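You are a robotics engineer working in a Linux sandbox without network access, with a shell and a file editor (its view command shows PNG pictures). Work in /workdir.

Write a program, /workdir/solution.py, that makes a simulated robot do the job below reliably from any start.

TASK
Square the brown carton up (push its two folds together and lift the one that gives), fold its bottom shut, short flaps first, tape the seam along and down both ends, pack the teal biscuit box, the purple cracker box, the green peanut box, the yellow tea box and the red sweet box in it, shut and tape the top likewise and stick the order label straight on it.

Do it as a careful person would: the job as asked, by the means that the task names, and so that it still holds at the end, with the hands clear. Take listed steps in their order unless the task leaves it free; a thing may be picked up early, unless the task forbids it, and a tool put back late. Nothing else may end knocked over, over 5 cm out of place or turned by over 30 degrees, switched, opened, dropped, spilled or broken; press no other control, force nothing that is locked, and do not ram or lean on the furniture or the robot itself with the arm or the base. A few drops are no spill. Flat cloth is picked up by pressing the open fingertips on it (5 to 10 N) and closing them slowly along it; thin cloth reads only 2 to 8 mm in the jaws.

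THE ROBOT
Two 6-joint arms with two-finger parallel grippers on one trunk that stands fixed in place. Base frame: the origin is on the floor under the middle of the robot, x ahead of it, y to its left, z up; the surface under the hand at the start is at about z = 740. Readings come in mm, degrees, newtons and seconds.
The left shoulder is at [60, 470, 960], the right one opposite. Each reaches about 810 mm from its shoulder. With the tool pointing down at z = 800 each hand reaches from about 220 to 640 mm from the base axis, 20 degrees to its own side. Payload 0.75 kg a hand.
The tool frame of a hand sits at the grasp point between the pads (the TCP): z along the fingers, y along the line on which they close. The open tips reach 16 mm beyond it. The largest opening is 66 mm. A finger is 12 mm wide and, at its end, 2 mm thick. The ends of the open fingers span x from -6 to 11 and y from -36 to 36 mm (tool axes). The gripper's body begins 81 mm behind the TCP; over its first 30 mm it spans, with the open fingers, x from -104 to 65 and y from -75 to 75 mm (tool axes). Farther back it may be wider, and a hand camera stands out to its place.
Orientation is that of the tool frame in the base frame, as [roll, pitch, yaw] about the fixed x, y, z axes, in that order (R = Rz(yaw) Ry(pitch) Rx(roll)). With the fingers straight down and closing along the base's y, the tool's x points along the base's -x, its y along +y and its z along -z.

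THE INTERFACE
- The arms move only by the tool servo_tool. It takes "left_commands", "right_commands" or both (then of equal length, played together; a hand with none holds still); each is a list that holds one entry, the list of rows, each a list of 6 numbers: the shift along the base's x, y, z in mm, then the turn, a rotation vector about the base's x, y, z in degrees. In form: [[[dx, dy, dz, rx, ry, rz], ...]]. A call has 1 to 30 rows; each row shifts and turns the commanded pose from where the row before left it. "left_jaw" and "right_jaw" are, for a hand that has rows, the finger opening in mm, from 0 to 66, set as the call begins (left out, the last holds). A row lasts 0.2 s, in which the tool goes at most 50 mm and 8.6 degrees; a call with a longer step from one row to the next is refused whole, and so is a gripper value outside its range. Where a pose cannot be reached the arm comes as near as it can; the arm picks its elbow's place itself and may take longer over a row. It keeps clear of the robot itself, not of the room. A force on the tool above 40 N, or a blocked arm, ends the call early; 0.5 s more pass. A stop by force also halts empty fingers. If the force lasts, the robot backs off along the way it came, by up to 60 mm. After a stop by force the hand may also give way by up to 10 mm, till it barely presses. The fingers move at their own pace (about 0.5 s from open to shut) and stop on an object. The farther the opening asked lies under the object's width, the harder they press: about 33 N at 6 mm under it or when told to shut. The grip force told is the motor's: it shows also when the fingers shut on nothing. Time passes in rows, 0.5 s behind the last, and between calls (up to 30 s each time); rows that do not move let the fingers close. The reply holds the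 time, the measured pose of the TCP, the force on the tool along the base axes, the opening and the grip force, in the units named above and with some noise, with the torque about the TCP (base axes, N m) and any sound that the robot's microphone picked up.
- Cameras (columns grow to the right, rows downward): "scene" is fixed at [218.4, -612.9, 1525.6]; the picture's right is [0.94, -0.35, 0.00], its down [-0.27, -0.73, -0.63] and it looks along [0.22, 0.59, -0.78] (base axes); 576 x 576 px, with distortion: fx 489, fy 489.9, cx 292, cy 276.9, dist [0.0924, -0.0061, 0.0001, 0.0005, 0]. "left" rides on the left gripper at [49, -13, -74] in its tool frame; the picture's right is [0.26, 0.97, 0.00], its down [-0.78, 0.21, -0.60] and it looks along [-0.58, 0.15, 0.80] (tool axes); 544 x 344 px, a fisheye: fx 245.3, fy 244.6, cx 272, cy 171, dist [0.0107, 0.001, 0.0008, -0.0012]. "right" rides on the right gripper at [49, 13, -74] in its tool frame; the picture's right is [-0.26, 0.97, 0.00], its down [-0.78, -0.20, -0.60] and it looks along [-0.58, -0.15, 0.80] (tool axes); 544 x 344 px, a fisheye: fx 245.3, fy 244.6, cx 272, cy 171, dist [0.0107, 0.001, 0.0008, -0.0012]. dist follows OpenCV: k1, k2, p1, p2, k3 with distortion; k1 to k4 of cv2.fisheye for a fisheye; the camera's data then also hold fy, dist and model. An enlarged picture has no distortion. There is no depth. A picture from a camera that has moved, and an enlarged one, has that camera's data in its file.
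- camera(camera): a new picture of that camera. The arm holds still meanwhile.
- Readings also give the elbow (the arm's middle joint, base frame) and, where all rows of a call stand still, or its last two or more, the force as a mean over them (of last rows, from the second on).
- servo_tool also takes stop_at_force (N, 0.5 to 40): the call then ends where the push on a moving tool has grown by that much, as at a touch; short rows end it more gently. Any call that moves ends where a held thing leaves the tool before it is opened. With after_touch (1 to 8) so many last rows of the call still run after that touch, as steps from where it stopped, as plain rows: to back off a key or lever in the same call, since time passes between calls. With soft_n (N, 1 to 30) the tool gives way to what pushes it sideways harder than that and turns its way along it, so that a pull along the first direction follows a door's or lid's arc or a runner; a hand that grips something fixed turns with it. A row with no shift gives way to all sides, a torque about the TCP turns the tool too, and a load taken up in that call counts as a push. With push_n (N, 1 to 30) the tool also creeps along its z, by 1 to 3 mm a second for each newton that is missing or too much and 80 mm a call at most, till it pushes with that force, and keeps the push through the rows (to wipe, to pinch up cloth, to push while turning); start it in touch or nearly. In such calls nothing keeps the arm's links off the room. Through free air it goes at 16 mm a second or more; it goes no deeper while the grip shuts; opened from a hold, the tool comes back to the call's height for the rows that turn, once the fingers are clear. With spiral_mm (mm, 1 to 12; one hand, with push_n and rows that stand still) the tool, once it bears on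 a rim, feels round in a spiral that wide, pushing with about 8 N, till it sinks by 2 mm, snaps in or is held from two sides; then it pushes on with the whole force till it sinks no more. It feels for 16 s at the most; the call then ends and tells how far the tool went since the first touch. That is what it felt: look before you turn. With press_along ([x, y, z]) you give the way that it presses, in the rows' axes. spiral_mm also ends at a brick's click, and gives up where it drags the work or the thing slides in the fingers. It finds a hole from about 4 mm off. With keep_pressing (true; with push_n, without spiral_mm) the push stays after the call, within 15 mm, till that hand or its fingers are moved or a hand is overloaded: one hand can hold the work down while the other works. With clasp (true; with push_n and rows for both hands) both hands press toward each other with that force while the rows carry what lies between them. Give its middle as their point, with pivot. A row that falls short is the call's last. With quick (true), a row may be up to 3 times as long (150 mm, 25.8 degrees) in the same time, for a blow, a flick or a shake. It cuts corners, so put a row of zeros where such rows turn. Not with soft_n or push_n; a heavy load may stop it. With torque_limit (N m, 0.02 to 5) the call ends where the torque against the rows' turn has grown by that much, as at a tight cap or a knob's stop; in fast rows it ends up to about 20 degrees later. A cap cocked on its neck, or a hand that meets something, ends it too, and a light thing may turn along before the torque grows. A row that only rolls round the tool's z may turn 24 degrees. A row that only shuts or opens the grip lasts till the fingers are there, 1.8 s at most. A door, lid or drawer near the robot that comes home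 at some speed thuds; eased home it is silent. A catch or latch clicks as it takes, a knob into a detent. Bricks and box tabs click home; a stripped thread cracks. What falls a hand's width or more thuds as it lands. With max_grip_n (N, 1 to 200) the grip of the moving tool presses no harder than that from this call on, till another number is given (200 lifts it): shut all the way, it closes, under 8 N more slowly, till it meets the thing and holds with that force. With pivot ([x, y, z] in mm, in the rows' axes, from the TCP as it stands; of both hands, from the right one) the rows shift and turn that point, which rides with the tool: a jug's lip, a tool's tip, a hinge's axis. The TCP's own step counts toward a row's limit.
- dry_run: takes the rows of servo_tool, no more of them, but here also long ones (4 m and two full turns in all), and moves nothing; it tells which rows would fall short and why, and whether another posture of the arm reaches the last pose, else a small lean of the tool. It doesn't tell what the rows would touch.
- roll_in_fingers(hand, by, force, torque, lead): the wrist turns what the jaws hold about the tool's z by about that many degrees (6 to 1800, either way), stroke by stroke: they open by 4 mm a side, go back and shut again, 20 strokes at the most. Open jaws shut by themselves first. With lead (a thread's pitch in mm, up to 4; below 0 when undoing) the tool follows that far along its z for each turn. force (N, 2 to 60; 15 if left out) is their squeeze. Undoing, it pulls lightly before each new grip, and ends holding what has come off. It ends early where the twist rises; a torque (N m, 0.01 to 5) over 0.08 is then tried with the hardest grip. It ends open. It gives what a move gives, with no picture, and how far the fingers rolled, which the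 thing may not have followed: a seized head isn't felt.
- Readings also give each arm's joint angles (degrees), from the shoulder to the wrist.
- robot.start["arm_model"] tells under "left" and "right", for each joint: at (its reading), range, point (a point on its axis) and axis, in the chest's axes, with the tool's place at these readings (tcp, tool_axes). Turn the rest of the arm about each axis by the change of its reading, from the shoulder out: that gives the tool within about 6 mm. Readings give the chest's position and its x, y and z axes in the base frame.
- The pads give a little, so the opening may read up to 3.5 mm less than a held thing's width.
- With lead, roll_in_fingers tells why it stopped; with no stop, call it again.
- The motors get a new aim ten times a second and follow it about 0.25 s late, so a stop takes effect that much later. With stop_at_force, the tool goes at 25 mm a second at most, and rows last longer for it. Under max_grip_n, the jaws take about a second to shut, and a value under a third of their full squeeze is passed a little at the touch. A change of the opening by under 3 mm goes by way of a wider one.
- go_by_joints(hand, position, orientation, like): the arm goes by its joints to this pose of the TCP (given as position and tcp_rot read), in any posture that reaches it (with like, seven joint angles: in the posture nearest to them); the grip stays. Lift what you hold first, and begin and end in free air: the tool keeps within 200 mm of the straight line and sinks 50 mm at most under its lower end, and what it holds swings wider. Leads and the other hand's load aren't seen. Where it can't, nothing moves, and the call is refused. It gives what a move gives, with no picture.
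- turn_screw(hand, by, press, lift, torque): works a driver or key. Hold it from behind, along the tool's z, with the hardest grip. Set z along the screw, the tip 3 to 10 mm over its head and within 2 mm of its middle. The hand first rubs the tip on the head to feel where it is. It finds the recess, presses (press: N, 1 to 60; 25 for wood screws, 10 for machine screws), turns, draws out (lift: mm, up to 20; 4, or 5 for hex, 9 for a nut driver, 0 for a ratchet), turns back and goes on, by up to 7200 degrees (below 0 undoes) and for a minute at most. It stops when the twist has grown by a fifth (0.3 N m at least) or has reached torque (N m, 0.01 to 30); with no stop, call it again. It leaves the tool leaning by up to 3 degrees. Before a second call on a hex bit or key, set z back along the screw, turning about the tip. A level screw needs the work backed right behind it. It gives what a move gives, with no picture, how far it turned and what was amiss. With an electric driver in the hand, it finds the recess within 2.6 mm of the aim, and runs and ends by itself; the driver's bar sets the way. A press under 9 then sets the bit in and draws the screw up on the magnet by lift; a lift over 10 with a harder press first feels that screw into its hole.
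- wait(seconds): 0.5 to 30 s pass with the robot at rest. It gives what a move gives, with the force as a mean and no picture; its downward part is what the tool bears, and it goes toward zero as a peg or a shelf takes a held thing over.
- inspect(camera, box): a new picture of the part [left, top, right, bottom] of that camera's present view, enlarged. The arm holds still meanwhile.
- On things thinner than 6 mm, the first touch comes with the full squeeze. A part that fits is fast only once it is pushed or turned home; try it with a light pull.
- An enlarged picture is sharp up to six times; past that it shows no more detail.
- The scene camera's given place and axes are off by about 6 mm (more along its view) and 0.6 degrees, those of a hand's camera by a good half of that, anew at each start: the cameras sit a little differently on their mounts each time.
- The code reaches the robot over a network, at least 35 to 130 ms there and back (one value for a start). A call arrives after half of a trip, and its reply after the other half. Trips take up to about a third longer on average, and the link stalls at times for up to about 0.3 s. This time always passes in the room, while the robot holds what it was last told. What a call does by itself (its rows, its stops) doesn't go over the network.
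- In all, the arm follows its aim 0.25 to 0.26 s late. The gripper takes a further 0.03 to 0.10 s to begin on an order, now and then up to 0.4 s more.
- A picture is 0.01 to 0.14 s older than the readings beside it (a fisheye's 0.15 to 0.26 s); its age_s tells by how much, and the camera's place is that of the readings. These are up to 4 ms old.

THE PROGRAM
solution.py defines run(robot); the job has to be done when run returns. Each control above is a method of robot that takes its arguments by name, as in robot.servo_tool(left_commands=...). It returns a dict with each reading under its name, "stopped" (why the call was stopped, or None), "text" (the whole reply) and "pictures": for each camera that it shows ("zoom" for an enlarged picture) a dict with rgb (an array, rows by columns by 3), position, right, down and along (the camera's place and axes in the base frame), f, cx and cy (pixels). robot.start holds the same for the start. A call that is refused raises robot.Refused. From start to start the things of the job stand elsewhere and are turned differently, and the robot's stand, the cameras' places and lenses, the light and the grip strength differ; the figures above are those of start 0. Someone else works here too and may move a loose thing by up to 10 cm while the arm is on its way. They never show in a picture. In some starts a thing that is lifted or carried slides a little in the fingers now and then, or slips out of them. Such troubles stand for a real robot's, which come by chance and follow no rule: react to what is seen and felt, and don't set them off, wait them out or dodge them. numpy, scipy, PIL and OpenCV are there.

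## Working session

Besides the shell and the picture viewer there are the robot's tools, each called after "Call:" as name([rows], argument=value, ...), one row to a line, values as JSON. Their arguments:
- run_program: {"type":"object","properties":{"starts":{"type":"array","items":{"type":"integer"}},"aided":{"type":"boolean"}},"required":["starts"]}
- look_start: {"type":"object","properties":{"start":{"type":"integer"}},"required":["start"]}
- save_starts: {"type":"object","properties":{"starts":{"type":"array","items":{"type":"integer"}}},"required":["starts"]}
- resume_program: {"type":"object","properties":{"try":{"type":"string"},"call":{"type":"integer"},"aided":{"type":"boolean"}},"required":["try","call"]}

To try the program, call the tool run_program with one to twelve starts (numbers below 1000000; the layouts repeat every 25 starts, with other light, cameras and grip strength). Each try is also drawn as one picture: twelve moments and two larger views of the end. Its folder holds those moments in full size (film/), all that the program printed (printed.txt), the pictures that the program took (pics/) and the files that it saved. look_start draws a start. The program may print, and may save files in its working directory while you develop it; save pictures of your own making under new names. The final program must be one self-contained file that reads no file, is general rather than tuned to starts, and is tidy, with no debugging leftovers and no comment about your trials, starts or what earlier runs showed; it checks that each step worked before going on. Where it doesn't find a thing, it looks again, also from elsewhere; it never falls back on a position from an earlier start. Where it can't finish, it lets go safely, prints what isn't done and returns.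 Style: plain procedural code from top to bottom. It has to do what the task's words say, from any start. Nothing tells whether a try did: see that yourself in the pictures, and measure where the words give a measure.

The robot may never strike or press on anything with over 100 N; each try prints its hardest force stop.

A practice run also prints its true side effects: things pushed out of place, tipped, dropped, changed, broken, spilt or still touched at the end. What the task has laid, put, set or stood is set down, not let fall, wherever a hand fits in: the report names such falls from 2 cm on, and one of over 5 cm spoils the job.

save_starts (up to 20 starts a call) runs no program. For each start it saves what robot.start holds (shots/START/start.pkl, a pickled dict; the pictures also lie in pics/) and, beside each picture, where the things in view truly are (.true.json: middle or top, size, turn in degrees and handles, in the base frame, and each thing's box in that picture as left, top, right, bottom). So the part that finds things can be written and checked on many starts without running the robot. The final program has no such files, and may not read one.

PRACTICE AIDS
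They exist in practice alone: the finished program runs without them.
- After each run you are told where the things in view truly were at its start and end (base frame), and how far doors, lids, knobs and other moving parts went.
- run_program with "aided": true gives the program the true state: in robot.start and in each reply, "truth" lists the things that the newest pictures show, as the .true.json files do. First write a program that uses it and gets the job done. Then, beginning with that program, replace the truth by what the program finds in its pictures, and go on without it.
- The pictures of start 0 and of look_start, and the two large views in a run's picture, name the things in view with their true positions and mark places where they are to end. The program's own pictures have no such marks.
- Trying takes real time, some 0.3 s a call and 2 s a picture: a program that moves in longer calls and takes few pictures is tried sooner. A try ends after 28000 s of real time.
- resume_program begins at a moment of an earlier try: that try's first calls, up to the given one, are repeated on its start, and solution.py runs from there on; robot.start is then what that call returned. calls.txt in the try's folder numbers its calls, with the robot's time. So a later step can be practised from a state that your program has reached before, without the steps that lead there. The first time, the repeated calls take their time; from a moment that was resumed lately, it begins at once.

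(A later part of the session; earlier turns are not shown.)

Call:
run_program(starts=[100,101,102,103,106,108,109,111,115,118,119,123], aided=true)

```text
start 100: the program ran to its end; ended at 988 s after 519 calls; force stops 0; side effects: none; picture: runs/079_start100/film.png
truly, at the start (base frame, mm): teal biscuit box middle [352.0, 155.0, 758.0], turned 19.0 degrees; brown carton inside top [345.0, -74.0, 818.0], turned -96.0 degrees; purple cracker box middle [529.0, 162.0, 760.0], turned 99.0 degrees; green peanut box middle [664.0, 102.0, 757.0], turned 141.0 degrees; yellow tea box middle [649.0, -109.0, 761.0], turned 5.0 degrees; red sweet box middle [580.0, -25.0, 753.0], turned 100.0 degrees; order label middle [644.0, -261.0, 815.0], turned -85.0 degrees; brown carton back wall middle [378.0, -228.0, 751.0], turned to 178.0 degrees (shut 90.0, open 0.0); brown carton back top flap middle [472.0, -238.0, 751.0], turned to 0.0 degrees (shut 90.0, open 0.0); brown carton right wall middle [375.0, -263.0, 744.0], turned to 2.0 degrees (shut 90.0, open 0.0); brown carton right top flap middle [464.0, -273.0, 744.0], turned to -0.0 degrees (shut 90.0, open 0.0); brown carton back bottom flap middle [285.0, -218.0, 751.0], turned to 0.0 degrees (shut 90.0, open 0.0); brown carton right bottom flap middle [285.0, -253.0, 744.0], turned to -0.0 degrees (shut 90.0, open 0.0); brown carton front top flap middle [488.0, -89.0, 742.0], turned to 0.0 degrees (shut 90.0, open 0.0); brown carton left wall middle [398.0, -44.0, 748.0], turned to 2.0 degrees (shut 90.0, open 0.0); brown carton left top flap middle [488.0, -54.0, 748.0], turned to 0.0 degrees (shut 90.0, open 0.0)
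truly, at the end (base frame, mm): brown carton middle [478.0, -52.0, 797.0], turned -47.0 degrees; teal biscuit box middle [485.0, -164.0, 765.0], turned 44.0 degrees; purple cracker box middle [405.0, -81.0, 767.0], turned -136.0 degrees; yellow tea box middle [649.0, -109.0, 761.0], turned 5.0 degrees; red sweet box middle [539.0, -8.0, 753.0], turned 99.0 degrees; order label middle [644.0, -261.0, 815.0], turned -85.0 degrees; brown carton back top flap middle [371.0, -161.0, 891.0], turned to 0.2 degrees (shut 90.0, open 0.0); brown carton back wall middle [371.0, -161.0, 797.0], turned to 92.3 degrees (shut 90.0, open 0.0); brown carton left top flap middle [348.0, -25.0, 887.0], turned to 0.0 degrees (shut 90.0, open 0.0); brown carton right top flap middle [502.0, -188.0, 887.0], turned to -0.0 degrees (shut 90.0, open 0.0); brown carton left wall middle [348.0, -25.0, 797.0], turned to 87.7 degrees (shut 90.0, open 0.0); brown carton back bottom flap middle [399.0, -135.0, 742.0], turned to 90.2 degrees (shut 90.0, open 0.0); brown carton right wall middle [501.0, -188.0, 797.0], turned to 87.7 degrees (shut 90.0, open 0.0); brown carton front top flap middle [478.0, -52.0, 891.0], turned to 1.2 degrees (shut 90.0, open 0.0)
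truly, parts that move: brown carton back wall turns from 90 (shut) to 0 (open) degrees: 178 at the start, 45 to 178 on the way, 92.3 at the end; brown carton back top flap turns from 90 (shut) to 0 (open) degrees: 0 at the start, -0.9 to 6.5 on the way, 0.2 at the end; brown carton right wall turns from 90 (shut) to 0 (open) degrees: 2 at the start, 2 to 135 on the way, 87.7 at the end; brown carton right top flap turns from 90 (shut) to 0 (open) degrees: -0 at the start, -0 to -0 on the way, -0 at the end; brown carton back bottom flap turns from 90 (shut) to 0 (open) degrees: 0 at the start, -6 to 90.4 on the way, 90.2 at the end; brown carton right bottom flap turns from 90 (shut) to 0 (open) degrees: -0 at the start, -0 to 154.9 on the way, 89.9 at the end; brown carton front top flap turns from 90 (shut) to 0 (open) degrees: 0 at the start, 0 to 2.1 on the way, 1.2 at the end; brown carton left wall turns from 90 (shut) to 0 (open) degrees: 2 at the start, 2 to 91.2 on the way, 87.7 at the end
[245 t497 turn_over] Trying again: the left arm finds no clear way.
[249 t503 recover] Trying again: the left arm finds no clear way.
[434 t763 pull_nearer] Trying again: the yellow box is not where it was.
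[441 t780 pull_nearer] Trying again: the yellow box is not where it was.
[447 t796 pull_nearer] Trying again: the yellow box is not where it was.
[453 t813 pull_nearer] Trying again: the yellow box is not where it was.
[459 t829 pull_nearer] Trying again: the yellow box is not where it was.
[465 t845 pull_nearer] Trying again: the yellow box is not where it was.
[471 t861 pull_nearer] Trying again: the yellow box is not where it was.
[477 t878 pull_nearer] Trying again: the yellow box is not where it was.
[483 t895 pull_nearer] Trying again: the yellow box is not where it was.
[490 t913 pull_nearer] Trying again: the yellow box is not where it was.
[496 t928 pull_nearer] Trying again: the yellow box is not where it was.
[502 t944 pull_nearer] Trying again: the yellow box is not where it was.
[509 t962 pull_nearer] Trying again: the yellow box is not where it was.
[515 t979 pull_nearer] Stopped: the yellow box is not where it was. Not done: packing the boxes, shutting and taping its top, labelling it.
end 987.5 cpu 130 in recover

start 101: the program ran to its end; ended at 1105 s after 670 calls; force stops 13, the hardest at 52 N; side effects: teal biscuit box was let fall 3 cm into its place; picture: runs/079_start101/film.png
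truly, at the start (base frame, mm): brown carton middle [420.0, -211.0, 742.0], turned -95.0 degrees; teal biscuit box middle [369.0, -20.0, 758.0], turned 25.0 degrees; brown carton inside top [371.0, -207.0, 818.0], turned -95.0 degrees; purple cracker box middle [334.0, 86.0, 760.0], turned 175.0 degrees; green peanut box middle [510.0, -49.0, 757.0], turned 5.0 degrees; yellow tea box middle [657.0, -172.0, 761.0], turned 141.0 degrees; red sweet box middle [533.0, 33.0, 753.0], turned 83.0 degrees; order label middle [638.0, -373.0, 815.0], turned -99.0 degrees; brown carton back wall middle [406.0, -361.0, 751.0], turned to 178.0 degrees (shut 90.0, open 0.0); brown carton back top flap middle [499.0, -369.0, 751.0], turned to 0.0 degrees (shut 90.0, open 0.0); brown carton right wall middle [403.0, -396.0, 744.0], turned to 2.0 degrees (shut 90.0, open 0.0); red tape gun middle [443.0, -558.0, 769.0], turned 7.0 degrees; brown carton back bottom flap middle [313.0, -352.0, 751.0], turned to 0.0 degrees (shut 90.0, open 0.0); brown carton right bottom flap middle [313.0, -387.0, 744.0], turned to -0.0 degrees (shut 90.0, open 0.0); brown carton left bottom flap middle [334.0, -168.0, 748.0], turned to 0.0 degrees (shut 90.0, open 0.0); label feeder middle [663.0, -377.0, 777.0], turned -99.0 degrees
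truly, at the end (base frame, mm): brown carton middle [319.0, -494.0, 872.0], turned -42.0 degrees; teal biscuit box middle [361.0, -33.0, 758.0], turned 54.0 degrees; brown carton inside top [370.0, -436.0, 921.0], turned -42.0 degrees; purple cracker box middle [334.0, 86.0, 760.0], turned 175.0 degrees; green peanut box middle [510.0, -48.0, 757.0], turned 5.0 degrees; yellow tea box middle [657.0, -172.0, 761.0], turned 141.0 degrees; red sweet box middle [533.0, 33.0, 753.0], turned 83.0 degrees; order label middle [638.0, -373.0, 815.0], turned -99.0 degrees; brown carton left bottom flap middle [317.0, -390.0, 921.0], turned to 93.7 degrees (shut 90.0, open 0.0); brown carton left wall middle [290.0, -364.0, 871.0], turned to 87.5 degrees (shut 90.0, open 0.0); brown carton front bottom flap middle [344.0, -465.0, 927.0], turned to 90.2 degrees (shut 90.0, open 0.0); brown carton back bottom flap middle [401.0, -412.0, 927.0], turned to 90.3 degrees (shut 90.0, open 0.0); brown carton left top flap middle [289.0, -363.0, 781.0], turned to -1.1 degrees (shut 90.0, open 0.0); brown carton back wall middle [426.0, -384.0, 871.0], turned to 92.5 degrees (shut 90.0, open 0.0); brown carton right bottom flap middle [428.0, -487.0, 923.0], turned to 90.0 degrees (shut 90.0, open 0.0); brown carton front top flap middle [319.0, -493.0, 778.0], turned to 1.4 degrees (shut 90.0, open 0.0)
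truly, parts that move: brown carton back wall turns from 90 (shut) to 0 (open) degrees: 178 at the start, 45 to 178 on the way, 92.5 at the end; brown carton back top flap turns from 90 (shut) to 0 (open) degrees: 0 at the start, -1.4 to 17.8 on the way, 7.1 at the end; brown carton right wall turns from 90 (shut) to 0 (open) degrees: 2 at the start, 2 to 135 on the way, 87.5 at the end; brown carton back bottom flap turns from 90 (shut) to 0 (open) degrees: 0 at the start, -5.7 to 90.4 on the way, 90.3 at the end; brown carton right bottom flap turns from 90 (shut) to 0 (open) degrees: -0 at the start, -0 to 155.3 on the way, 90 at the end; brown carton left bottom flap turns from 90 (shut) to 0 (open) degrees: 0 at the start, 0 to 157.2 on the way, 93.7 at the end; brown carton front bottom flap turns from 90 (shut) to 0 (open) degrees: 0 at the start, 0 to 90.4 on the way, 90.2 at the end; brown carton left wall turns from 90 (shut) to 0 (open) degrees: 2 at the start, 2 to 90.6 on the way, 87.5 at the end
topped: stopped in row 9 (right hand): the force on the tool passed its limit at 46 N (the readings are from after the stop); the commanded pose is now the measured one.
[425 t756 pick_box] Trying again: the right arm was stopped: stopped in row 9 (right hand): the force on the tool passed its limit at 46 N (the readings are from after the stop); the commanded pose is now the measured one.
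[452 t793 pick_box] Trying again: the right arm was stopped: stopped in row 8 (right hand): the force on the tool passed its limit at 48 N (the readings are from after the stop); the commanded pose is now the measured one.
[478 t831 pick_box] Trying again: the right arm was stopped: stopped in row 8 (right hand): the force on the tool passed its limit at 47 N (the readings are from after the stop); the commanded pose is now the measured one.
[504 t868 pick_box] Trying again: the right arm was stopped: stopped in row 8 (right hand): the force on the tool passed its limit at 49 N (the readings are from after the stop); the commanded pose is now the measured one.
[530 t905 pick_box] Trying again: the right arm was stopped: stopped in row 8 (right hand): the force on the tool passed its limit at 49 N (the readings are from after the stop); the commanded pose is now the measured one.
[555 t940 pick_box] Trying again: the right arm was stopped: stopped in row 8 (right hand): the force on the tool passed its limit at 46 N (the readings are from after the stop); the commanded pose is now the measured one.
[582 t979 pick_box] Trying again: the right arm was stopped: stopped in row 8 (right hand): the force on the tool passed its limit at 50 N (the readings are from after the stop); the commanded pose is now the measured one.
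[607 t1014 pick_box] Trying again: the right arm was stopped: stopped in row 8 (right hand): the force on the tool passed its limit at 52 N (the readings are from after the stop); the commanded pose is now the measured one.
[633 t1052 pick_box] Trying again: the right arm was stopped: stopped in row 8 (right hand): the force on the tool passed its limit at 52 N (the readings are from after the stop); the commanded pose is now the measured one.
[660 t1089 pick_box] Stopped: the right arm was stopped: stopped in row 8 (right hand): the force on the tool passed its limit at 52 N (the readings are from after the stop); the commanded pose is now the measured one. Not done: packing the boxes, shutting and taping its top, labelling it.
end 1104.6 cpu 118 in put_box

start 102: the program ran to its end; ended at 600 s after 299 calls; force stops 0; side effects: none; picture: runs/079_start102/film.png
truly, at the start (base frame, mm): brown carton middle [434.0, 50.0, 742.0], turned -90.0 degrees; teal biscuit box middle [359.0, 225.0, 758.0], turned 2.0 degrees; brown carton inside top [384.0, 50.0, 818.0], turned -90.0 degrees; purple cracker box middle [319.0, 326.0, 760.0], turned 175.0 degrees; green peanut box middle [509.0, 253.0, 757.0], turned -135.0 degrees; yellow tea box middle [667.0, 123.0, 761.0], turned 96.0 degrees; red sweet box middle [606.0, 313.0, 753.0], turned -93.0 degrees; order label middle [649.0, -145.0, 815.0], turned -90.0 degrees; brown carton back bottom flap middle [340.0, -100.0, 751.0], turned to 0.0 degrees (shut 90.0, open 0.0); brown carton right bottom flap middle [344.0, -135.0, 744.0], turned to -0.0 degrees (shut 90.0, open 0.0); brown carton front bottom flap middle [340.0, 50.0, 742.0], turned to 0.0 degrees (shut 90.0, open 0.0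); brown carton back wall middle [434.0, -100.0, 751.0], turned to 178.0 degrees (shut 90.0, open 0.0); brown carton left bottom flap middle [344.0, 85.0, 748.0], turned to 0.0 degrees (shut 90.0, open 0.0); brown carton right wall middle [434.0, -135.0, 744.0], turned to 2.0 degrees (shut 90.0, open 0.0); brown carton left wall middle [434.0, 85.0, 748.0], turned to 2.0 degrees (shut 90.0, open 0.0); brown carton back top flap middle [528.0, -100.0, 751.0], turned to 0.0 degrees (shut 90.0, open 0.0)
truly, at the end (base frame, mm): brown carton middle [380.0, -153.0, 871.0], turned -34.0 degrees; teal biscuit box middle [359.0, 225.0, 758.0], turned 2.0 degrees; brown carton inside top [423.0, -90.0, 921.0], turned -34.0 degrees; purple cracker box middle [319.0, 326.0, 760.0], turned 175.0 degrees; green peanut box middle [509.0, 253.0, 757.0], turned -135.0 degrees; yellow tea box middle [667.0, 123.0, 761.0], turned 96.0 degrees; red sweet box middle [606.0, 313.0, 753.0], turned -93.0 degrees; order label middle [649.0, -145.0, 815.0], turned -90.0 degrees; blue towel middle [385.0, -545.0, 767.0], its own corners [[467.0, -512.0, 768.0], [392.0, -566.0, 752.0], [437.0, -632.0, 756.0], [357.0, -468.0, 748.0]], 21% lying open; white tray middle [389.0, -540.0, 754.0], turned -90.0 degrees; brown carton front bottom flap middle [401.0, -122.0, 927.0], turned to 90.3 degrees (shut 90.0, open 0.0); red tape gun middle [473.0, -316.0, 769.0], turned 2.0 degrees; yellow collar middle [547.0, -463.0, 762.0], turned 90.0 degrees; brown carton front top flap middle [381.0, -152.0, 778.0], turned to 1.9 degrees (shut 90.0, open 0.0); brown carton right bottom flap middle [486.0, -131.0, 923.0], turned to 90.6 degrees (shut 90.0, open 0.0); red ticket holder middle [572.0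, -518.0, 766.0], turned 180.0 degrees
truly, parts that move: brown carton back bottom flap turns from 90 (shut) to 0 (open) degrees: 0 at the start, -5.2 to 90.5 on the way, 90.3 at the end; brown carton right bottom flap turns from 90 (shut) to 0 (open) degrees: -0 at the start, -0 to 150.4 on the way, 90.6 at the end; brown carton front bottom flap turns from 90 (shut) to 0 (open) degrees: 0 at the start, 0 to 90.5 on the way, 90.3 at the end; brown carton back wall turns from 90 (shut) to 0 (open) degrees: 178 at the start, 45 to 178 on the way, 91.5 at the end; brown carton left bottom flap turns from 90 (shut) to 0 (open) degrees: 0 at the start, 0 to 153.8 on the way, 93 at the end; brown carton right wall turns from 90 (shut) to 0 (open) degrees: 2 at the start, 2 to 135 on the way, 88.5 at the end; brown carton left wall turns from 90 (shut) to 0 (open) degrees: 2 at the start, 2 to 91.3 on the way, 88.5 at the end; brown carton back top flap turns from 90 (shut) to 0 (open) degrees: 0 at the start, -2.1 to 4 on the way, 2 at the end
solution.py:2620: UserWarning: Optimal rotation is not uniquely or poorly defined for the given sets of vectors.
  R = Rotation.align_vectors(b - b.mean(0), a - a.mean(0))[0].as_matrix()
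[98 t199 fold_short_flap] Trying again: the right arm was stopped: stopped in row 2 (right hand): the held thing left the tool; the commanded pose is now the measured one.
[252 t475 best_place] Trying again: there is no good place for the carton.
[275 t551 peer] Trying again: the carton was not found.
[298 t598 peer] Stopped: the carton was not found. Not done: turning it over, packing the boxes, shutting and taping its top, labelling it.
end 598.2 cpu 107 in recover

start 103: the program ran to its end; ended at 313 s after 64 calls; force stops 0; side effects: none; picture: runs/079_start103/film.png
truly, at the start (base frame, mm): brown carton middle [450.0, -241.0, 742.0], turned -113.0 degrees; teal biscuit box middle [356.0, -28.0, 758.0], turned 18.0 degrees; brown carton inside top [405.0, -222.0, 818.0], turned -113.0 degrees; purple cracker box middle [362.0, 61.0, 760.0], turned -8.0 degrees; green peanut box middle [672.0, -112.0, 757.0], turned -117.0 degrees; yellow tea box middle [564.0, -43.0, 761.0], turned -19.0 degrees; red sweet box middle [552.0, 37.0, 753.0], turned 2.0 degrees; order label middle [630.0, -308.0, 815.0], turned -77.0 degrees; brown carton back bottom flap middle [305.0, -342.0, 751.0], turned to 0.0 degrees (shut 90.0, open 0.0); brown carton back wall middle [392.0, -379.0, 751.0], turned to 178.0 degrees (shut 90.0, open 0.0); brown carton front bottom flap middle [364.0, -204.0, 742.0], turned to 0.0 degrees (shut 90.0, open 0.0); brown carton right bottom flap middle [295.0, -376.0, 744.0], turned to -0.0 degrees (shut 90.0, open 0.0); brown carton left bottom flap middle [381.0, -174.0, 748.0], turned to 0.0 degrees (shut 90.0, open 0.0); brown carton right wall middle [378.0, -412.0, 744.0], turned to 2.0 degrees (shut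 90.0, open 0.0); brown carton left wall middle [464.0, -209.0, 748.0], turned to 2.0 degrees (shut 90.0, open 0.0); brown carton back top flap middle [478.0, -416.0, 751.0], turned to 0.0 degrees (shut 90.0, open 0.0)
truly, at the end (base frame, mm): brown carton middle [450.0, -241.0, 742.0], turned -113.0 degrees; teal biscuit box middle [356.0, -28.0, 758.0], turned 18.0 degrees; brown carton inside top [405.0, -222.0, 818.0], turned -113.0 degrees; purple cracker box middle [362.0, 61.0, 760.0], turned -8.0 degrees; green peanut box middle [672.0, -112.0, 757.0], turned -117.0 degrees; yellow tea box middle [564.0, -43.0, 761.0], turned -19.0 degrees; red sweet box middle [552.0, 37.0, 753.0], turned 2.0 degrees; order label middle [630.0, -308.0, 815.0], turned -77.0 degrees; brown carton back bottom flap middle [305.0, -342.0, 751.0], turned to 0.0 degrees (shut 90.0, open 0.0); brown carton right bottom flap middle [295.0, -376.0, 744.0], turned to -0.0 degrees (shut 90.0, open 0.0); brown carton front bottom flap middle [364.0, -204.0, 742.0], turned to 0.0 degrees (shut 90.0, open 0.0); brown carton back wall middle [392.0, -379.0, 751.0], turned to 178.0 degrees (shut 90.0, open 0.0); brown carton right wall middle [378.0, -412.0, 744.0], turned to 2.0 degrees (shut 90.0, open 0.0); brown carton left bottom flap middle [381.0, -174.0, 748.0], turned to 0.0 degrees (shut 90.0, open 0.0); brown carton left wall middle [464.0, -209.0, 748.0], turned to 2.0 degrees (shut 90.0, open 0.0); brown carton back top flap middle [478.0, -416.0, 751.0], turned to 0.0 degrees (shut 90.0, open 0.0)
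truly, parts that move: brown carton back bottom flap turns from 90 (shut) to 0 (open) degrees: 0 at the start, 0 to 0 on the way, 0 at the end; brown carton back wall turns from 90 (shut) to 0 (open) degrees: 178 at the start, 178 to 178 on the way, 178 at the end; brown carton front bottom flap turns from 90 (shut) to 0 (open) degrees: 0 at the start, 0 to 0 on the way, 0 at the end; brown carton right bottom flap turns from 90 (shut) to 0 (open) degrees: -0 at the start, -0 to -0 on the way, -0 at the end; brown carton left bottom flap turns from 90 (shut) to 0 (open) degrees: 0 at the start, 0 to 0 on the way, 0 at the end; brown carton right wall turns from 90 (shut) to 0 (open) degrees: 2 at the start, 2 to 2 on the way, 2 at the end; brown carton left wall turns from 90 (shut) to 0 (open) degrees: 2 at the start, 2 to 2 on the way, 2 at the end; brown carton back top flap turns from 90 (shut) to 0 (open) degrees: 0 at the start, 0 to 0 on the way, 0 at the end
[30 t71 clear_left_fold] Trying again: the hands cannot get at the carton's folds.
[33 t91 clear_left_fold] Trying again: the hands cannot get at the carton's folds.
[36 t112 clear_left_fold] Trying again: the hands cannot get at the carton's folds.
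[39 t133 clear_left_fold] Trying again: the hands cannot get at the carton's folds.
[42 t152 clear_left_fold] Trying again: the hands cannot get at the carton's folds.
[45 t173 clear_left_fold] Trying again: the hands cannot get at the carton's folds.
[48 t194 clear_left_fold] Trying again: the hands cannot get at the carton's folds.
[51 t214 clear_left_fold] Trying again: the hands cannot get at the carton's folds.
[54 t234 clear_left_fold] Trying again: the hands cannot get at the carton's folds.
[57 t254 clear_left_fold] Trying again: the hands cannot get at the carton's folds.
[60 t274 clear_left_fold] Trying again: the hands cannot get at the carton's folds.
[63 t294 clear_left_fold] Stopped: the hands cannot get at the carton's folds. Not done: squaring the carton up, shutting and taping its bottom, turning it over, packing the boxes, shutting and taping its top, labelling it.
end 294.4 cpu 257 in recover

start 106: the program ran to its end; ended at 1402 s after 795 calls; force stops 0; side effects: none; picture: runs/079_start106/film.png
truly, at the start (base frame, mm): brown carton middle [424.0, -118.0, 742.0], turned -110.0 degrees; teal biscuit box middle [393.0, 70.0, 758.0], turned -13.0 degrees; brown carton inside top [377.0, -101.0, 818.0], turned -110.0 degrees; purple cracker box middle [328.0, 170.0, 760.0], turned 4.0 degrees; green peanut box middle [627.0, -53.0, 757.0], turned 126.0 degrees; yellow tea box middle [592.0, 155.0, 761.0], turned -180.0 degrees; red sweet box middle [543.0, 64.0, 753.0], turned -89.0 degrees; order label middle [630.0, -317.0, 815.0], turned -87.0 degrees; brown carton back bottom flap middle [285.0, -227.0, 751.0], turned to 0.0 degrees (shut 90.0, open 0.0); brown carton front bottom flap middle [336.0,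 -86.0, 742.0], turned to 0.0 degrees (shut 90.0, open 0.0); brown carton left bottom flap middle [351.0, -55.0, 748.0], turned to 0.0 degrees (shut 90.0, open 0.0); brown carton back wall middle [374.0, -259.0, 751.0], turned to 178.0 degrees (shut 90.0, open 0.0); brown carton left wall middle [436.0, -85.0, 748.0], turned to 2.0 degrees (shut 90.0, open 0.0); brown carton back top flap middle [462.0, -291.0, 751.0], turned to 0.0 degrees (shut 90.0, open 0.0); brown carton front top flap middle [512.0, -149.0, 742.0], turned to 0.0 degrees (shut 90.0, open 0.0); brown carton left top flap middle [520.0, -115.0, 748.0], turned to 0.0 degrees (shut 90.0, open 0.0)
truly, at the end (base frame, mm): brown carton middle [484.0, -35.0, 797.0], turned -62.0 degrees; order label middle [385.0, -89.0, 855.0], turned 29.0 degrees; blue towel middle [385.0, -695.0, 767.0], its own corners [[467.0, -662.0, 768.0], [392.0, -716.0, 752.0], [437.0, -782.0, 756.0], [357.0, -618.0, 748.0]], 21% lying open; red tape gun middle [515.0, -491.0, 769.0], turned 9.0 degrees; white tray middle [389.0, -690.0, 754.0], turned -90.0 degrees; brown carton right top flap middle [452.0, -139.0, 849.0], turned to 90.3 degrees (shut 90.0, open 0.0); brown carton back top flap middle [384.0, -94.0, 853.0], turned to 90.1 degrees (shut 90.0, open 0.0); brown carton back wall middle [351.0, -112.0, 797.0], turned to 91.7 degrees (shut 90.0, open 0.0); brown carton right wall middle [471.0, -172.0, 797.0], turned to 88.3 degrees (shut 90.0, open 0.0); yellow collar middle [547.0, -613.0, 762.0], turned 90.0 degrees
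truly, parts that move: brown carton back bottom flap turns from 90 (shut) to 0 (open) degrees: 0 at the start, -8.4 to 90.4 on the way, 90 at the end; brown carton front bottom flap turns from 90 (shut) to 0 (open) degrees: 0 at the start, 0 to 90.4 on the way, 90 at the end; brown carton left bottom flap turns from 90 (shut) to 0 (open) degrees: 0 at the start, 0 to 154.6 on the way, 89.7 at the end; brown carton back wall turns from 90 (shut) to 0 (open) degrees: 178 at the start, 45 to 178 on the way, 91.7 at the end; brown carton left wall turns from 90 (shut) to 0 (open) degrees: 2 at the start, 2 to 92.3 on the way, 88.3 at the end; brown carton back top flap turns from 90 (shut) to 0 (open) degrees: 0 at the start, -0.4 to 90.3 on the way, 90.1 at the end; brown carton front top flap turns from 90 (shut) to 0 (open) degrees: 0 at the start, 0 to 90.4 on the way, 90.2 at the end; brown carton left top flap turns from 90 (shut) to 0 (open) degrees: 0 at the start, 0 to 141.4 on the way, 89.9 at the end
[520 t920 slide_carton] Trying again: the carton is not where it was.
[542 t959 slide_carton] Trying again: the carton is not where it was.
[564 t997 slide_carton] Trying again: the carton is not where it was.
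FAILED in smooth_label call 794 t 1401.6 Cap()

start 108: the program ran to its end; ended at 1336 s after 806 calls; force stops 0; side effects: none; picture: runs/079_start108/film.png
truly, at the start (base frame, mm): teal biscuit box middle [464.0, 193.0, 758.0], turned -23.0 degrees; brown carton inside top [298.0, 5.0, 818.0], turned -80.0 degrees; purple cracker box middle [323.0, 226.0, 760.0], turned -56.0 degrees; green peanut box middle [581.0, 68.0, 757.0], turned -159.0 degrees; yellow tea box middle [635.0, 245.0, 761.0], turned 123.0 degrees; red sweet box middle [586.0, -61.0, 753.0], turned -78.0 degrees; order label middle [637.0, -191.0, 815.0], turned -85.0 degrees; blue towel middle [386.0, -595.0, 767.0], its own corners [[467.0, -562.0, 768.0], [392.0, -616.0, 752.0], [437.0, -682.0, 756.0], [357.0, -518.0, 748.0]], 21% lying open; white tray middle [389.0, -590.0, 754.0], turned -90.0 degrees; brown carton left wall middle [341.0, 48.0, 748.0], turned to 2.0 degrees (shut 90.0, open 0.0); brown carton left bottom flap middle [253.0, 33.0, 748.0], turned to 0.0 degrees (shut 90.0, open 0.0); silver foot middle [564.0, -655.0, 761.0], turned 90.0 degrees; brown carton left top flap middle [430.0, 62.0, 748.0], turned to 0.0 degrees (shut 90.0, open 0.0); red ticket holder middle [572.0, -568.0, 766.0], turned -180.0 degrees; brown carton front bottom flap middle [255.0, -3.0, 742.0], turned to 0.0 degrees (shut 90.0, open 0.0); yellow collar middle [547.0, -513.0, 762.0], turned 90.0 degrees
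truly, at the end (base frame, mm): brown carton middle [360.0, 53.0, 797.0], turned -60.0 degrees; teal biscuit box middle [339.0, -50.0, 765.0], turned 28.0 degrees; brown carton inside top [293.0, 16.0, 748.0], turned -60.0 degrees; purple cracker box middle [292.0, 45.0, 766.0], turned 32.0 degrees; green peanut box middle [326.0, 8.0, 763.0], turned -148.0 degrees; yellow tea box middle [280.0, 101.0, 768.0], turned -149.0 degrees; red sweet box middle [324.0, 24.0, 795.0], turned -148.0 degrees; order label middle [637.0, -191.0, 815.0], turned -85.0 degrees; brown carton right top flap middle [350.0, -84.0, 888.0], turned to 1.3 degrees (shut 90.0, open 0.0); brown carton back top flap middle [230.0, -28.0, 892.0], turned to -0.1 degrees (shut 90.0, open 0.0); brown carton left top flap middle [240.0, 110.0, 888.0], turned to 0.2 degrees (shut 90.0, open 0.0); brown carton right wall middle [350.0, -85.0, 798.0], turned to 87.4 degrees (shut 90.0, open 0.0); brown carton back wall middle [230.0, -28.0, 798.0], turned to 92.6 degrees (shut 90.0, open 0.0); blue towel middle [386.0, -595.0, 767.0], its own corners [[467.0, -562.0, 768.0], [392.0, -616.0, 752.0], [437.0, -682.0, 756.0], [357.0, -518.0, 748.0]], 21% lying open; brown carton left wall middle [240.0, 110.0, 798.0], turned to 87.4 degrees (shut 90.0, open 0.0); white tray middle [389.0, -590.0, 754.0], turned -90.0 degrees
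truly, parts that move: brown carton left wall turns from 90 (shut) to 0 (open) degrees: 2 at the start, 2 to 91.2 on the way, 87.4 at the end; brown carton left bottom flap turns from 90 (shut) to 0 (open) degrees: 0 at the start, 0 to 154.2 on the way, 89.7 at the end; brown carton left top flap turns from 90 (shut) to 0 (open) degrees: 0 at the start, 0 to 0.4 on the way, 0.2 at the end; brown carton front bottom flap turns from 90 (shut) to 0 (open) degrees: 0 at the start, 0 to 90.4 on the way, 89.8 at the end; brown carton right bottom flap turns from 90 (shut) to 0 (open) degrees: -0 at the start, -0 to 154.2 on the way, 89.7 at the end; brown carton back bottom flap turns from 90 (shut) to 0 (open) degrees: 0 at the start, -7.1 to 90.4 on the way, 89.9 at the end; brown carton right wall turns from 90 (shut) to 0 (open) degrees: 2 at the start, 2 to 135 on the way, 87.4 at the end; brown carton back wall turns from 90 (shut) to 0 (open) degrees: 178 at the start, 45 to 178 on the way, 92.6 at the end
[260 t507 turn_over] Trying again: the right arm was stopped: out of reach.
[463 t775 slide_carton] Trying again: the arms were stopped: out of reach.
[487 t820 slide_carton] Trying again: the carton is not where it was.
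[511 t860 slide_carton] Trying again: the carton is not where it was.
[552 t925 peer] Trying again: the carton was not found.
[575 t962 peer] Trying again: the carton was not found.
[598 t999 peer] Trying again: the carton was not found.
[621 t1036 peer] Trying again: the carton was not found.
[644 t1073 peer] Trying again: the carton was not found.
[667 t1110 peer] Trying again: the carton was not found.
[690 t1148 peer] Trying again: the carton was not found.
[713 t1185 peer] Trying again: the carton was not found.
[736 t1222 peer] Trying again: the carton was not found.
[759 t1260 peer] Trying again: the carton was not found.
[782 t1297 peer] Trying again: the carton was not found.
[805 t1334 peer] Stopped: the carton was not found. Not done: shutting and taping its top, labelling it.
end 1334.2 cpu 214 in recover

start 109: the program ran to its end; ended at 793 s after 414 calls; force stops 0; side effects: none; picture: runs/079_start109/film.png
truly, at the start (base frame, mm): brown carton middle [398.0, 49.0, 742.0], turned -83.0 degrees; teal biscuit box middle [353.0, 225.0, 758.0], turned -7.0 degrees; brown carton inside top [349.0, 43.0, 818.0], turned -83.0 degrees; purple cracker box middle [343.0, 319.0, 760.0], turned 6.0 degrees; green peanut box middle [630.0, 161.0, 757.0], turned 37.0 degrees; yellow tea box middle [491.0, 260.0, 761.0], turned 147.0 degrees; red sweet box middle [606.0, 283.0, 753.0], turned 104.0 degrees; order label middle [639.0, -127.0, 815.0], turned -88.0 degrees; brown carton front bottom flap middle [305.0, 38.0, 742.0], turned to 0.0 degrees (shut 90.0, open 0.0); brown carton left bottom flap middle [305.0, 73.0, 748.0], turned to 0.0 degrees (shut 90.0, open 0.0); brown carton back bottom flap middle [322.0, -111.0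, 751.0], turned to 0.0 degrees (shut 90.0, open 0.0); brown carton right bottom flap middle [330.0, -145.0, 744.0], turned to -0.0 degrees (shut 90.0, open 0.0); brown carton left wall middle [394.0, 84.0, 748.0], turned to 2.0 degrees (shut 90.0, open 0.0); brown carton back wall middle [416.0, -100.0, 751.0], turned to 178.0 degrees (shut 90.0, open 0.0); brown carton right wall middle [420.0, -135.0, 744.0], turned to 2.0 degrees (shut 90.0, open 0.0); brown carton left top flap middle [484.0, 94.0, 748.0], turned to 0.0 degrees (shut 90.0, open 0.0)
truly, at the end (base frame, mm): brown carton middle [344.0, -126.0, 871.0], turned -29.0 degrees; teal biscuit box middle [353.0, 228.0, 758.0], turned -6.0 degrees; brown carton inside top [381.0, -59.0, 921.0], turned -29.0 degrees; purple cracker box middle [343.0, 319.0, 760.0], turned 6.0 degrees; green peanut box middle [630.0, 161.0, 757.0], turned 37.0 degrees; yellow tea box middle [491.0, 260.0, 761.0], turned 147.0 degrees; red sweet box middle [606.0, 283.0, 753.0], turned 104.0 degrees; order label middle [639.0, -127.0, 815.0], turned -88.0 degrees; blue towel middle [385.0, -545.0, 767.0], its own corners [[467.0, -512.0, 768.0], [392.0, -566.0, 752.0], [437.0, -632.0, 756.0], [357.0, -468.0, 748.0]], 21% lying open; white tray middle [389.0, -540.0, 754.0], turned -90.0 degrees; brown carton front bottom flap middle [362.0, -93.0, 927.0], turned to 90.2 degrees (shut 90.0, open 0.0); yellow collar middle [547.0, -463.0, 762.0], turned 90.0 degrees; brown carton front top flap middle [344.0, -125.0, 778.0], turned to 1.6 degrees (shut 90.0, open 0.0); red ticket holder middle [572.0, -518.0, 766.0], turned 180.0 degrees; brown carton right bottom flap middle [449.0, -94.0, 921.0], turned to 92.7 degrees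 (shut 90.0, open 0.0); silver stem middle [600.0, -462.0, 796.0], turned 90.0 degrees
truly, parts that move: brown carton front bottom flap turns from 90 (shut) to 0 (open) degrees: 0 at the start, 0 to 90.4 on the way, 90.2 at the end; brown carton left bottom flap turns from 90 (shut) to 0 (open) degrees: 0 at the start, 0 to 157.1 on the way, 94.6 at the end; brown carton back bottom flap turns from 90 (shut) to 0 (open) degrees: 0 at the start, -7.1 to 90.4 on the way, 90.4 at the end; brown carton right bottom flap turns from 90 (shut) to 0 (open) degrees: -0 at the start, -0 to 154.6 on the way, 92.7 at the end; brown carton left wall turns from 90 (shut) to 0 (open) degrees: 2 at the start, 2 to 131.1 on the way, 87.5 at the end; brown carton back wall turns from 90 (shut) to 0 (open) degrees: 178 at the start, 45 to 178 on the way, 92.5 at the end; brown carton right wall turns from 90 (shut) to 0 (open) degrees: 2 at the start, 2 to 135 on the way, 87.5 at the end; brown carton left top flap turns from 90 (shut) to 0 (open) degrees: 0 at the start, 0 to 0 on the way, -0 at the end
[221 t428 put_gun_back] Trying again: the tape does not hold the flaps.
[239 t462 hold_flaps] Trying again: the left hand cannot get at the long flaps.
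[261 t503 peer] Trying again: the carton was not found.
[280 t538 peer] Trying again: the carton was not found.
[299 t573 peer] Trying again: the carton was not found.
[318 t608 peer] Trying again: the carton was not found.
[337 t643 peer] Trying again: the carton was not found.
[356 t679 peer] Trying again: the carton was not found.
[375 t716 peer] Trying again: the carton was not found.
[394 t753 peer] Trying again: the carton was not found.
[413 t791 peer] Stopped: the carton was not found. Not done: shutting and taping its bottom, turning it over, packing the boxes, shutting and taping its top, labelling it.
end 790.6 cpu 146 in recover

start 111: the program ran to its end; ended at 1017 s after 521 calls; force stops 0; side effects: none; picture: runs/079_start111/film.png
truly, at the start (base frame, mm): brown carton middle [348.0, -157.0, 742.0], turned -73.0 degrees; teal biscuit box middle [579.0, 72.0, 758.0], turned 140.0 degrees; brown carton inside top [301.0, -171.0, 818.0], turned -73.0 degrees; purple cracker box middle [319.0, 36.0, 760.0], turned 12.0 degrees; green peanut box middle [425.0, 104.0, 757.0], turned 97.0 degrees; yellow tea box middle [612.0, -44.0, 761.0], turned -84.0 degrees; red sweet box middle [576.0, -176.0, 753.0], turned -95.0 degrees; order label middle [585.0, -325.0, 815.0], turned -91.0 degrees; brown carton back wall middle [391.0, -301.0, 751.0], turned to 178.0 degrees (shut 90.0, open 0.0); brown carton back top flap middle [481.0, -273.0, 751.0], turned to 0.0 degrees (shut 90.0, open 0.0); brown carton back bottom flap middle [302.0, -328.0, 751.0], turned to 0.0 degrees (shut 90.0, open 0.0); brown carton left top flap middle [424.0, -97.0, 748.0], turned to 0.0 degrees (shut 90.0, open 0.0); brown carton left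 wall middle [338.0, -123.0, 748.0], turned to 2.0 degrees (shut 90.0, open 0.0); brown carton front top flap middle [438.0, -130.0, 742.0], turned to 0.0 degrees (shut 90.0, open 0.0); label feeder middle [611.0, -325.0, 777.0], turned -91.0 degrees; brown carton left bottom flap middle [252.0, -149.0, 748.0], turned to 0.0 degrees (shut 90.0, open 0.0)
truly, at the end (base frame, mm): brown carton middle [299.0, -262.0, 871.0], turned -44.0 degrees; teal biscuit box middle [579.0, 72.0, 758.0], turned 140.0 degrees; brown carton inside top [352.0, -206.0, 921.0], turned -44.0 degrees; purple cracker box middle [319.0, 37.0, 760.0], turned 12.0 degrees; green peanut box middle [425.0, 104.0, 757.0], turned 97.0 degrees; yellow tea box middle [612.0, -44.0, 761.0], turned -84.0 degrees; red sweet box middle [576.0, -176.0, 753.0], turned -95.0 degrees; order label middle [585.0, -325.0, 815.0], turned -91.0 degrees; brown carton front bottom flap middle [320.0, -240.0, 950.0], turned to 53.3 degrees (shut 90.0, open 0.0); brown carton right bottom flap middle [408.0, -259.0, 924.0], turned to 89.6 degrees (shut 90.0, open 0.0); brown carton left bottom flap middle [300.0, -158.0, 923.0], turned to 90.4 degrees (shut 90.0, open 0.0); brown carton front top flap middle [299.0, -261.0, 778.0], turned to 2.0 degrees (shut 90.0, open 0.0); brown carton back bottom flap middle [389.0, -178.0, 950.0], turned to 53.3 degrees (shut 90.0, open 0.0); red tape gun middle [424.0, -522.0, 769.0], turned 14.0 degrees; brown carton right top flap middle [434.0, -287.0, 782.0], turned to 0.1 degrees (shut 90.0, open 0.0); brown carton left wall middle [274.0, -131.0, 871.0], turned to 87.4 degrees (shut 90.0, open 0.0)
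truly, parts that move: brown carton back wall turns from 90 (shut) to 0 (open) degrees: 178 at the start, 45 to 178 on the way, 92.6 at the end; brown carton back top flap turns from 90 (shut) to 0 (open) degrees: 0 at the start, -1.7 to 6.7 on the way, 1.7 at the end; brown carton back bottom flap turns from 90 (shut) to 0 (open) degrees: 0 at the start, -6.2 to 90.4 on the way, 53.3 at the end; brown carton left top flap turns from 90 (shut) to 0 (open) degrees: 0 at the start, 0 to 0 on the way, 0 at the end; brown carton left wall turns from 90 (shut) to 0 (open) degrees: 2 at the start, 2 to 91.6 on the way, 87.4 at the end; brown carton front top flap turns from 90 (shut) to 0 (open) degrees: 0 at the start, 0 to 4.7 on the way, 2 at the end; brown carton left bottom flap turns from 90 (shut) to 0 (open) degrees: 0 at the start, 0 to 151.8 on the way, 90.4 at the end; brown carton front bottom flap turns from 90 (shut) to 0 (open) degrees: 0 at the start, -1 to 90.4 on the way, 53.3 at the end
[158 t316 hold_flaps] Trying again: the left hand cannot get at the long flaps.
[218 t428 peer] Trying again: the carton was not found.
[244 t483 peer] Trying again: the carton was not found.
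[267 t526 peer] Trying again: the carton was not found.
[290 t569 peer] Trying again: the carton was not found.
[313 t612 peer] Trying again: the carton was not found.
[336 t656 peer] Trying again: the carton was not found.
[359 t700 peer] Trying again: the carton was not found.
[382 t745 peer] Trying again: the carton was not found.
[405 t790 peer] Trying again: the carton was not found.
[428 t836 peer] Trying again: the carton was not found.
[451 t880 peer] Trying again: the carton was not found.
[474 t924 peer] Trying again: the carton was not found.
[497 t969 peer] Trying again: the carton was not found.
[520 t1015 peer] Stopped: the carton was not found. Not done: shutting and taping its bottom, turning it over, packing the boxes, shutting and taping its top, labelling it.
end 1014.9 cpu 182 in recover

start 115: the program did not end by itself; ended at 146 s after 70 calls; force stops 0; side effects: none; picture: runs/079_start115/film.png
truly, at the start (base frame, mm): brown carton middle [400.0, -193.0, 742.0], turned -108.0 degrees; teal biscuit box middle [457.0, 67.0, 758.0], turned 92.0 degrees; brown carton inside top [353.0, -178.0, 818.0], turned -108.0 degrees; purple cracker box middle [316.0, 122.0, 760.0], turned -16.0 degrees; green peanut box middle [604.0, -235.0, 757.0], turned 168.0 degrees; yellow tea box middle [613.0, -31.0, 761.0], turned -46.0 degrees; red sweet box middle [563.0, 96.0, 753.0], turned -36.0 degrees; order label middle [565.0, -354.0, 815.0], turned -92.0 degrees; brown carton left bottom flap middle [326.0, -132.0, 748.0], turned to 0.0 degrees (shut 90.0, open 0.0); brown carton back wall middle [355.0, -336.0, 751.0], turned to 178.0 degrees (shut 90.0, open 0.0); brown carton back bottom flap middle [265.0,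 -307.0, 751.0], turned to 0.0 degrees (shut 90.0, open 0.0); brown carton left wall middle [411.0, -159.0, 748.0], turned to 2.0 degrees (shut 90.0, open 0.0); brown carton right wall middle [344.0, -369.0, 744.0], turned to 2.0 degrees (shut 90.0, open 0.0); brown carton front bottom flap middle [311.0, -164.0, 742.0], turned to 0.0 degrees (shut 90.0, open 0.0); brown carton back top flap middle [444.0, -364.0, 751.0], turned to 0.0 degrees (shut 90.0, open 0.0); brown carton right bottom flap middle [258.0, -341.0, 744.0], turned to -0.0 degrees (shut 90.0, open 0.0)
truly, at the end (base frame, mm): brown carton middle [410.0, -194.0, 742.0], turned -102.0 degrees; teal biscuit box middle [457.0, 67.0, 758.0], turned 92.0 degrees; purple cracker box middle [316.0, 122.0, 760.0], turned -16.0 degrees; green peanut box middle [604.0, -235.0, 757.0], turned 168.0 degrees; yellow tea box middle [613.0, -31.0, 761.0], turned -46.0 degrees; red sweet box middle [563.0, 96.0, 753.0], turned -36.0 degrees; order label middle [565.0, -354.0, 815.0], turned -92.0 degrees; brown carton right bottom flap middle [302.0, -267.0, 817.0], turned to -0.0 degrees (shut 90.0, open 0.0); brown carton back bottom flap middle [326.0, -139.0, 891.0], turned to 0.0 degrees (shut 90.0, open 0.0); brown carton right wall middle [390.0, -285.0, 817.0], turned to 103.9 degrees (shut 90.0, open 0.0); brown carton back wall middle [418.0, -158.0, 891.0], turned to 76.1 degrees (shut 90.0, open 0.0); brown carton front bottom flap middle [318.0, -174.0, 742.0], turned to 0.1 degrees (shut 90.0, open 0.0); brown carton right top flap middle [478.0, -304.0, 817.0], turned to 0.2 degrees (shut 90.0, open 0.0); brown carton back top flap middle [509.0, -178.0, 891.0], turned to 0.0 degrees (shut 90.0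, open 0.0); brown carton left bottom flap middle [349.0, -48.0, 816.0], turned to 0.0 degrees (shut 90.0, open 0.0); brown carton left wall middle [437.0, -67.0, 816.0], turned to 103.9 degrees (shut 90.0, open 0.0)
truly, parts that move: brown carton left bottom flap turns from 90 (shut) to 0 (open) degrees: 0 at the start, 0 to 0 on the way, 0 at the end; brown carton back wall turns from 90 (shut) to 0 (open) degrees: 178 at the start, 45 to 178 on the way, 76.1 at the end; brown carton back bottom flap turns from 90 (shut) to 0 (open) degrees: 0 at the start, 0 to 0 on the way, 0 at the end; brown carton left wall turns from 90 (shut) to 0 (open) degrees: 2 at the start, 2 to 103.9 on the way, 103.9 at the end; brown carton right wall turns from 90 (shut) to 0 (open) degrees: 2 at the start, 2 to 135 on the way, 103.9 at the end; brown carton front bottom flap turns from 90 (shut) to 0 (open) degrees: 0 at the start, 0 to 0.1 on the way, 0.1 at the end; brown carton back top flap turns from 90 (shut) to 0 (open) degrees: 0 at the start, 0 to 0 on the way, 0 at the end; brown carton right bottom flap turns from 90 (shut) to 0 (open) degrees: -0 at the start, -0 to -0 on the way, -0 at the end

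start 118: the program ran to its end; ended at 547 s after 276 calls; force stops 0; side effects: none; picture: runs/079_start118/film.png
truly, at the start (base frame, mm): brown carton middle [396.0, -104.0, 742.0], turned -85.0 degrees; teal biscuit box middle [491.0, 66.0, 758.0], turned -167.0 degrees; brown carton inside top [347.0, -108.0, 818.0], turned -85.0 degrees; purple cracker box middle [349.0, 131.0, 760.0], turned -76.0 degrees; green peanut box middle [626.0, -112.0, 757.0], turned -84.0 degrees; yellow tea box middle [490.0, 165.0, 761.0], turned -5.0 degrees; red sweet box middle [650.0, 136.0, 753.0], turned 30.0 degrees; order label middle [634.0, -298.0, 815.0], turned -85.0 degrees; brown carton back wall middle [408.0, -254.0, 751.0], turned to 178.0 degrees (shut 90.0, open 0.0); brown carton back bottom flap middle [315.0, -261.0, 751.0], turned to 0.0 degrees (shut 90.0, open 0.0); brown carton left wall middle [393.0, -69.0, 748.0], turned to 2.0 degrees (shut 90.0, open 0.0); brown carton front bottom flap middle [303.0, -112.0, 742.0], turned to 0.0 degrees (shut 90.0, open 0.0); brown carton right wall middle [411.0, -289.0, 744.0], turned to 2.0 degrees (shut 90.0, open 0.0); brown carton left bottom flap middle [304.0, -77.0, 748.0], turned to 0.0 degrees (shut 90.0, open 0.0); brown carton back top flap middle [502.0, -246.0, 751.0], turned to 0.0 degrees (shut 90.0, open 0.0); brown carton right bottom flap middle [321.0, -296.0, 744.0], turned to -0.0 degrees (shut 90.0, open 0.0)
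truly, at the end (base frame, mm): brown carton middle [460.0, -58.0, 797.0], turned -46.0 degrees; teal biscuit box middle [493.0, 75.0, 758.0], turned -174.0 degrees; purple cracker box middle [349.0, 131.0, 760.0], turned -76.0 degrees; green peanut box middle [626.0, -112.0, 757.0], turned -84.0 degrees; yellow tea box middle [490.0, 165.0, 761.0], turned -5.0 degrees; red sweet box middle [650.0, 136.0, 753.0], turned 30.0 degrees; order label middle [634.0, -298.0, 815.0], turned -85.0 degrees; brown carton back top flap middle [352.0, -167.0, 891.0], turned to 1.1 degrees (shut 90.0, open 0.0); brown carton back wall middle [352.0, -167.0, 797.0], turned to 91.7 degrees (shut 90.0, open 0.0); brown carton right top flap middle [483.0, -193.0, 887.0], turned to -0.0 degrees (shut 90.0, open 0.0); brown carton left top flap middle [329.0, -32.0, 887.0], turned to 0.9 degrees (shut 90.0, open 0.0); brown carton back bottom flap middle [380.0, -141.0, 742.0], turned to 90.4 degrees (shut 90.0, open 0.0); brown carton right wall middle [483.0, -194.0, 797.0], turned to 88.3 degrees (shut 90.0, open 0.0); brown carton left wall middle [329.0, -32.0, 797.0], turned to 88.3 degrees (shut 90.0, open 0.0); brown carton front top flap middle [459.0, -59.0, 891.0], turned to 1.3 degrees (shut 90.0, open 0.0); brown carton right bottom flap middle [456.0, -167.0, 748.0], turned to 93.2 degrees (shut 90.0, open 0.0)
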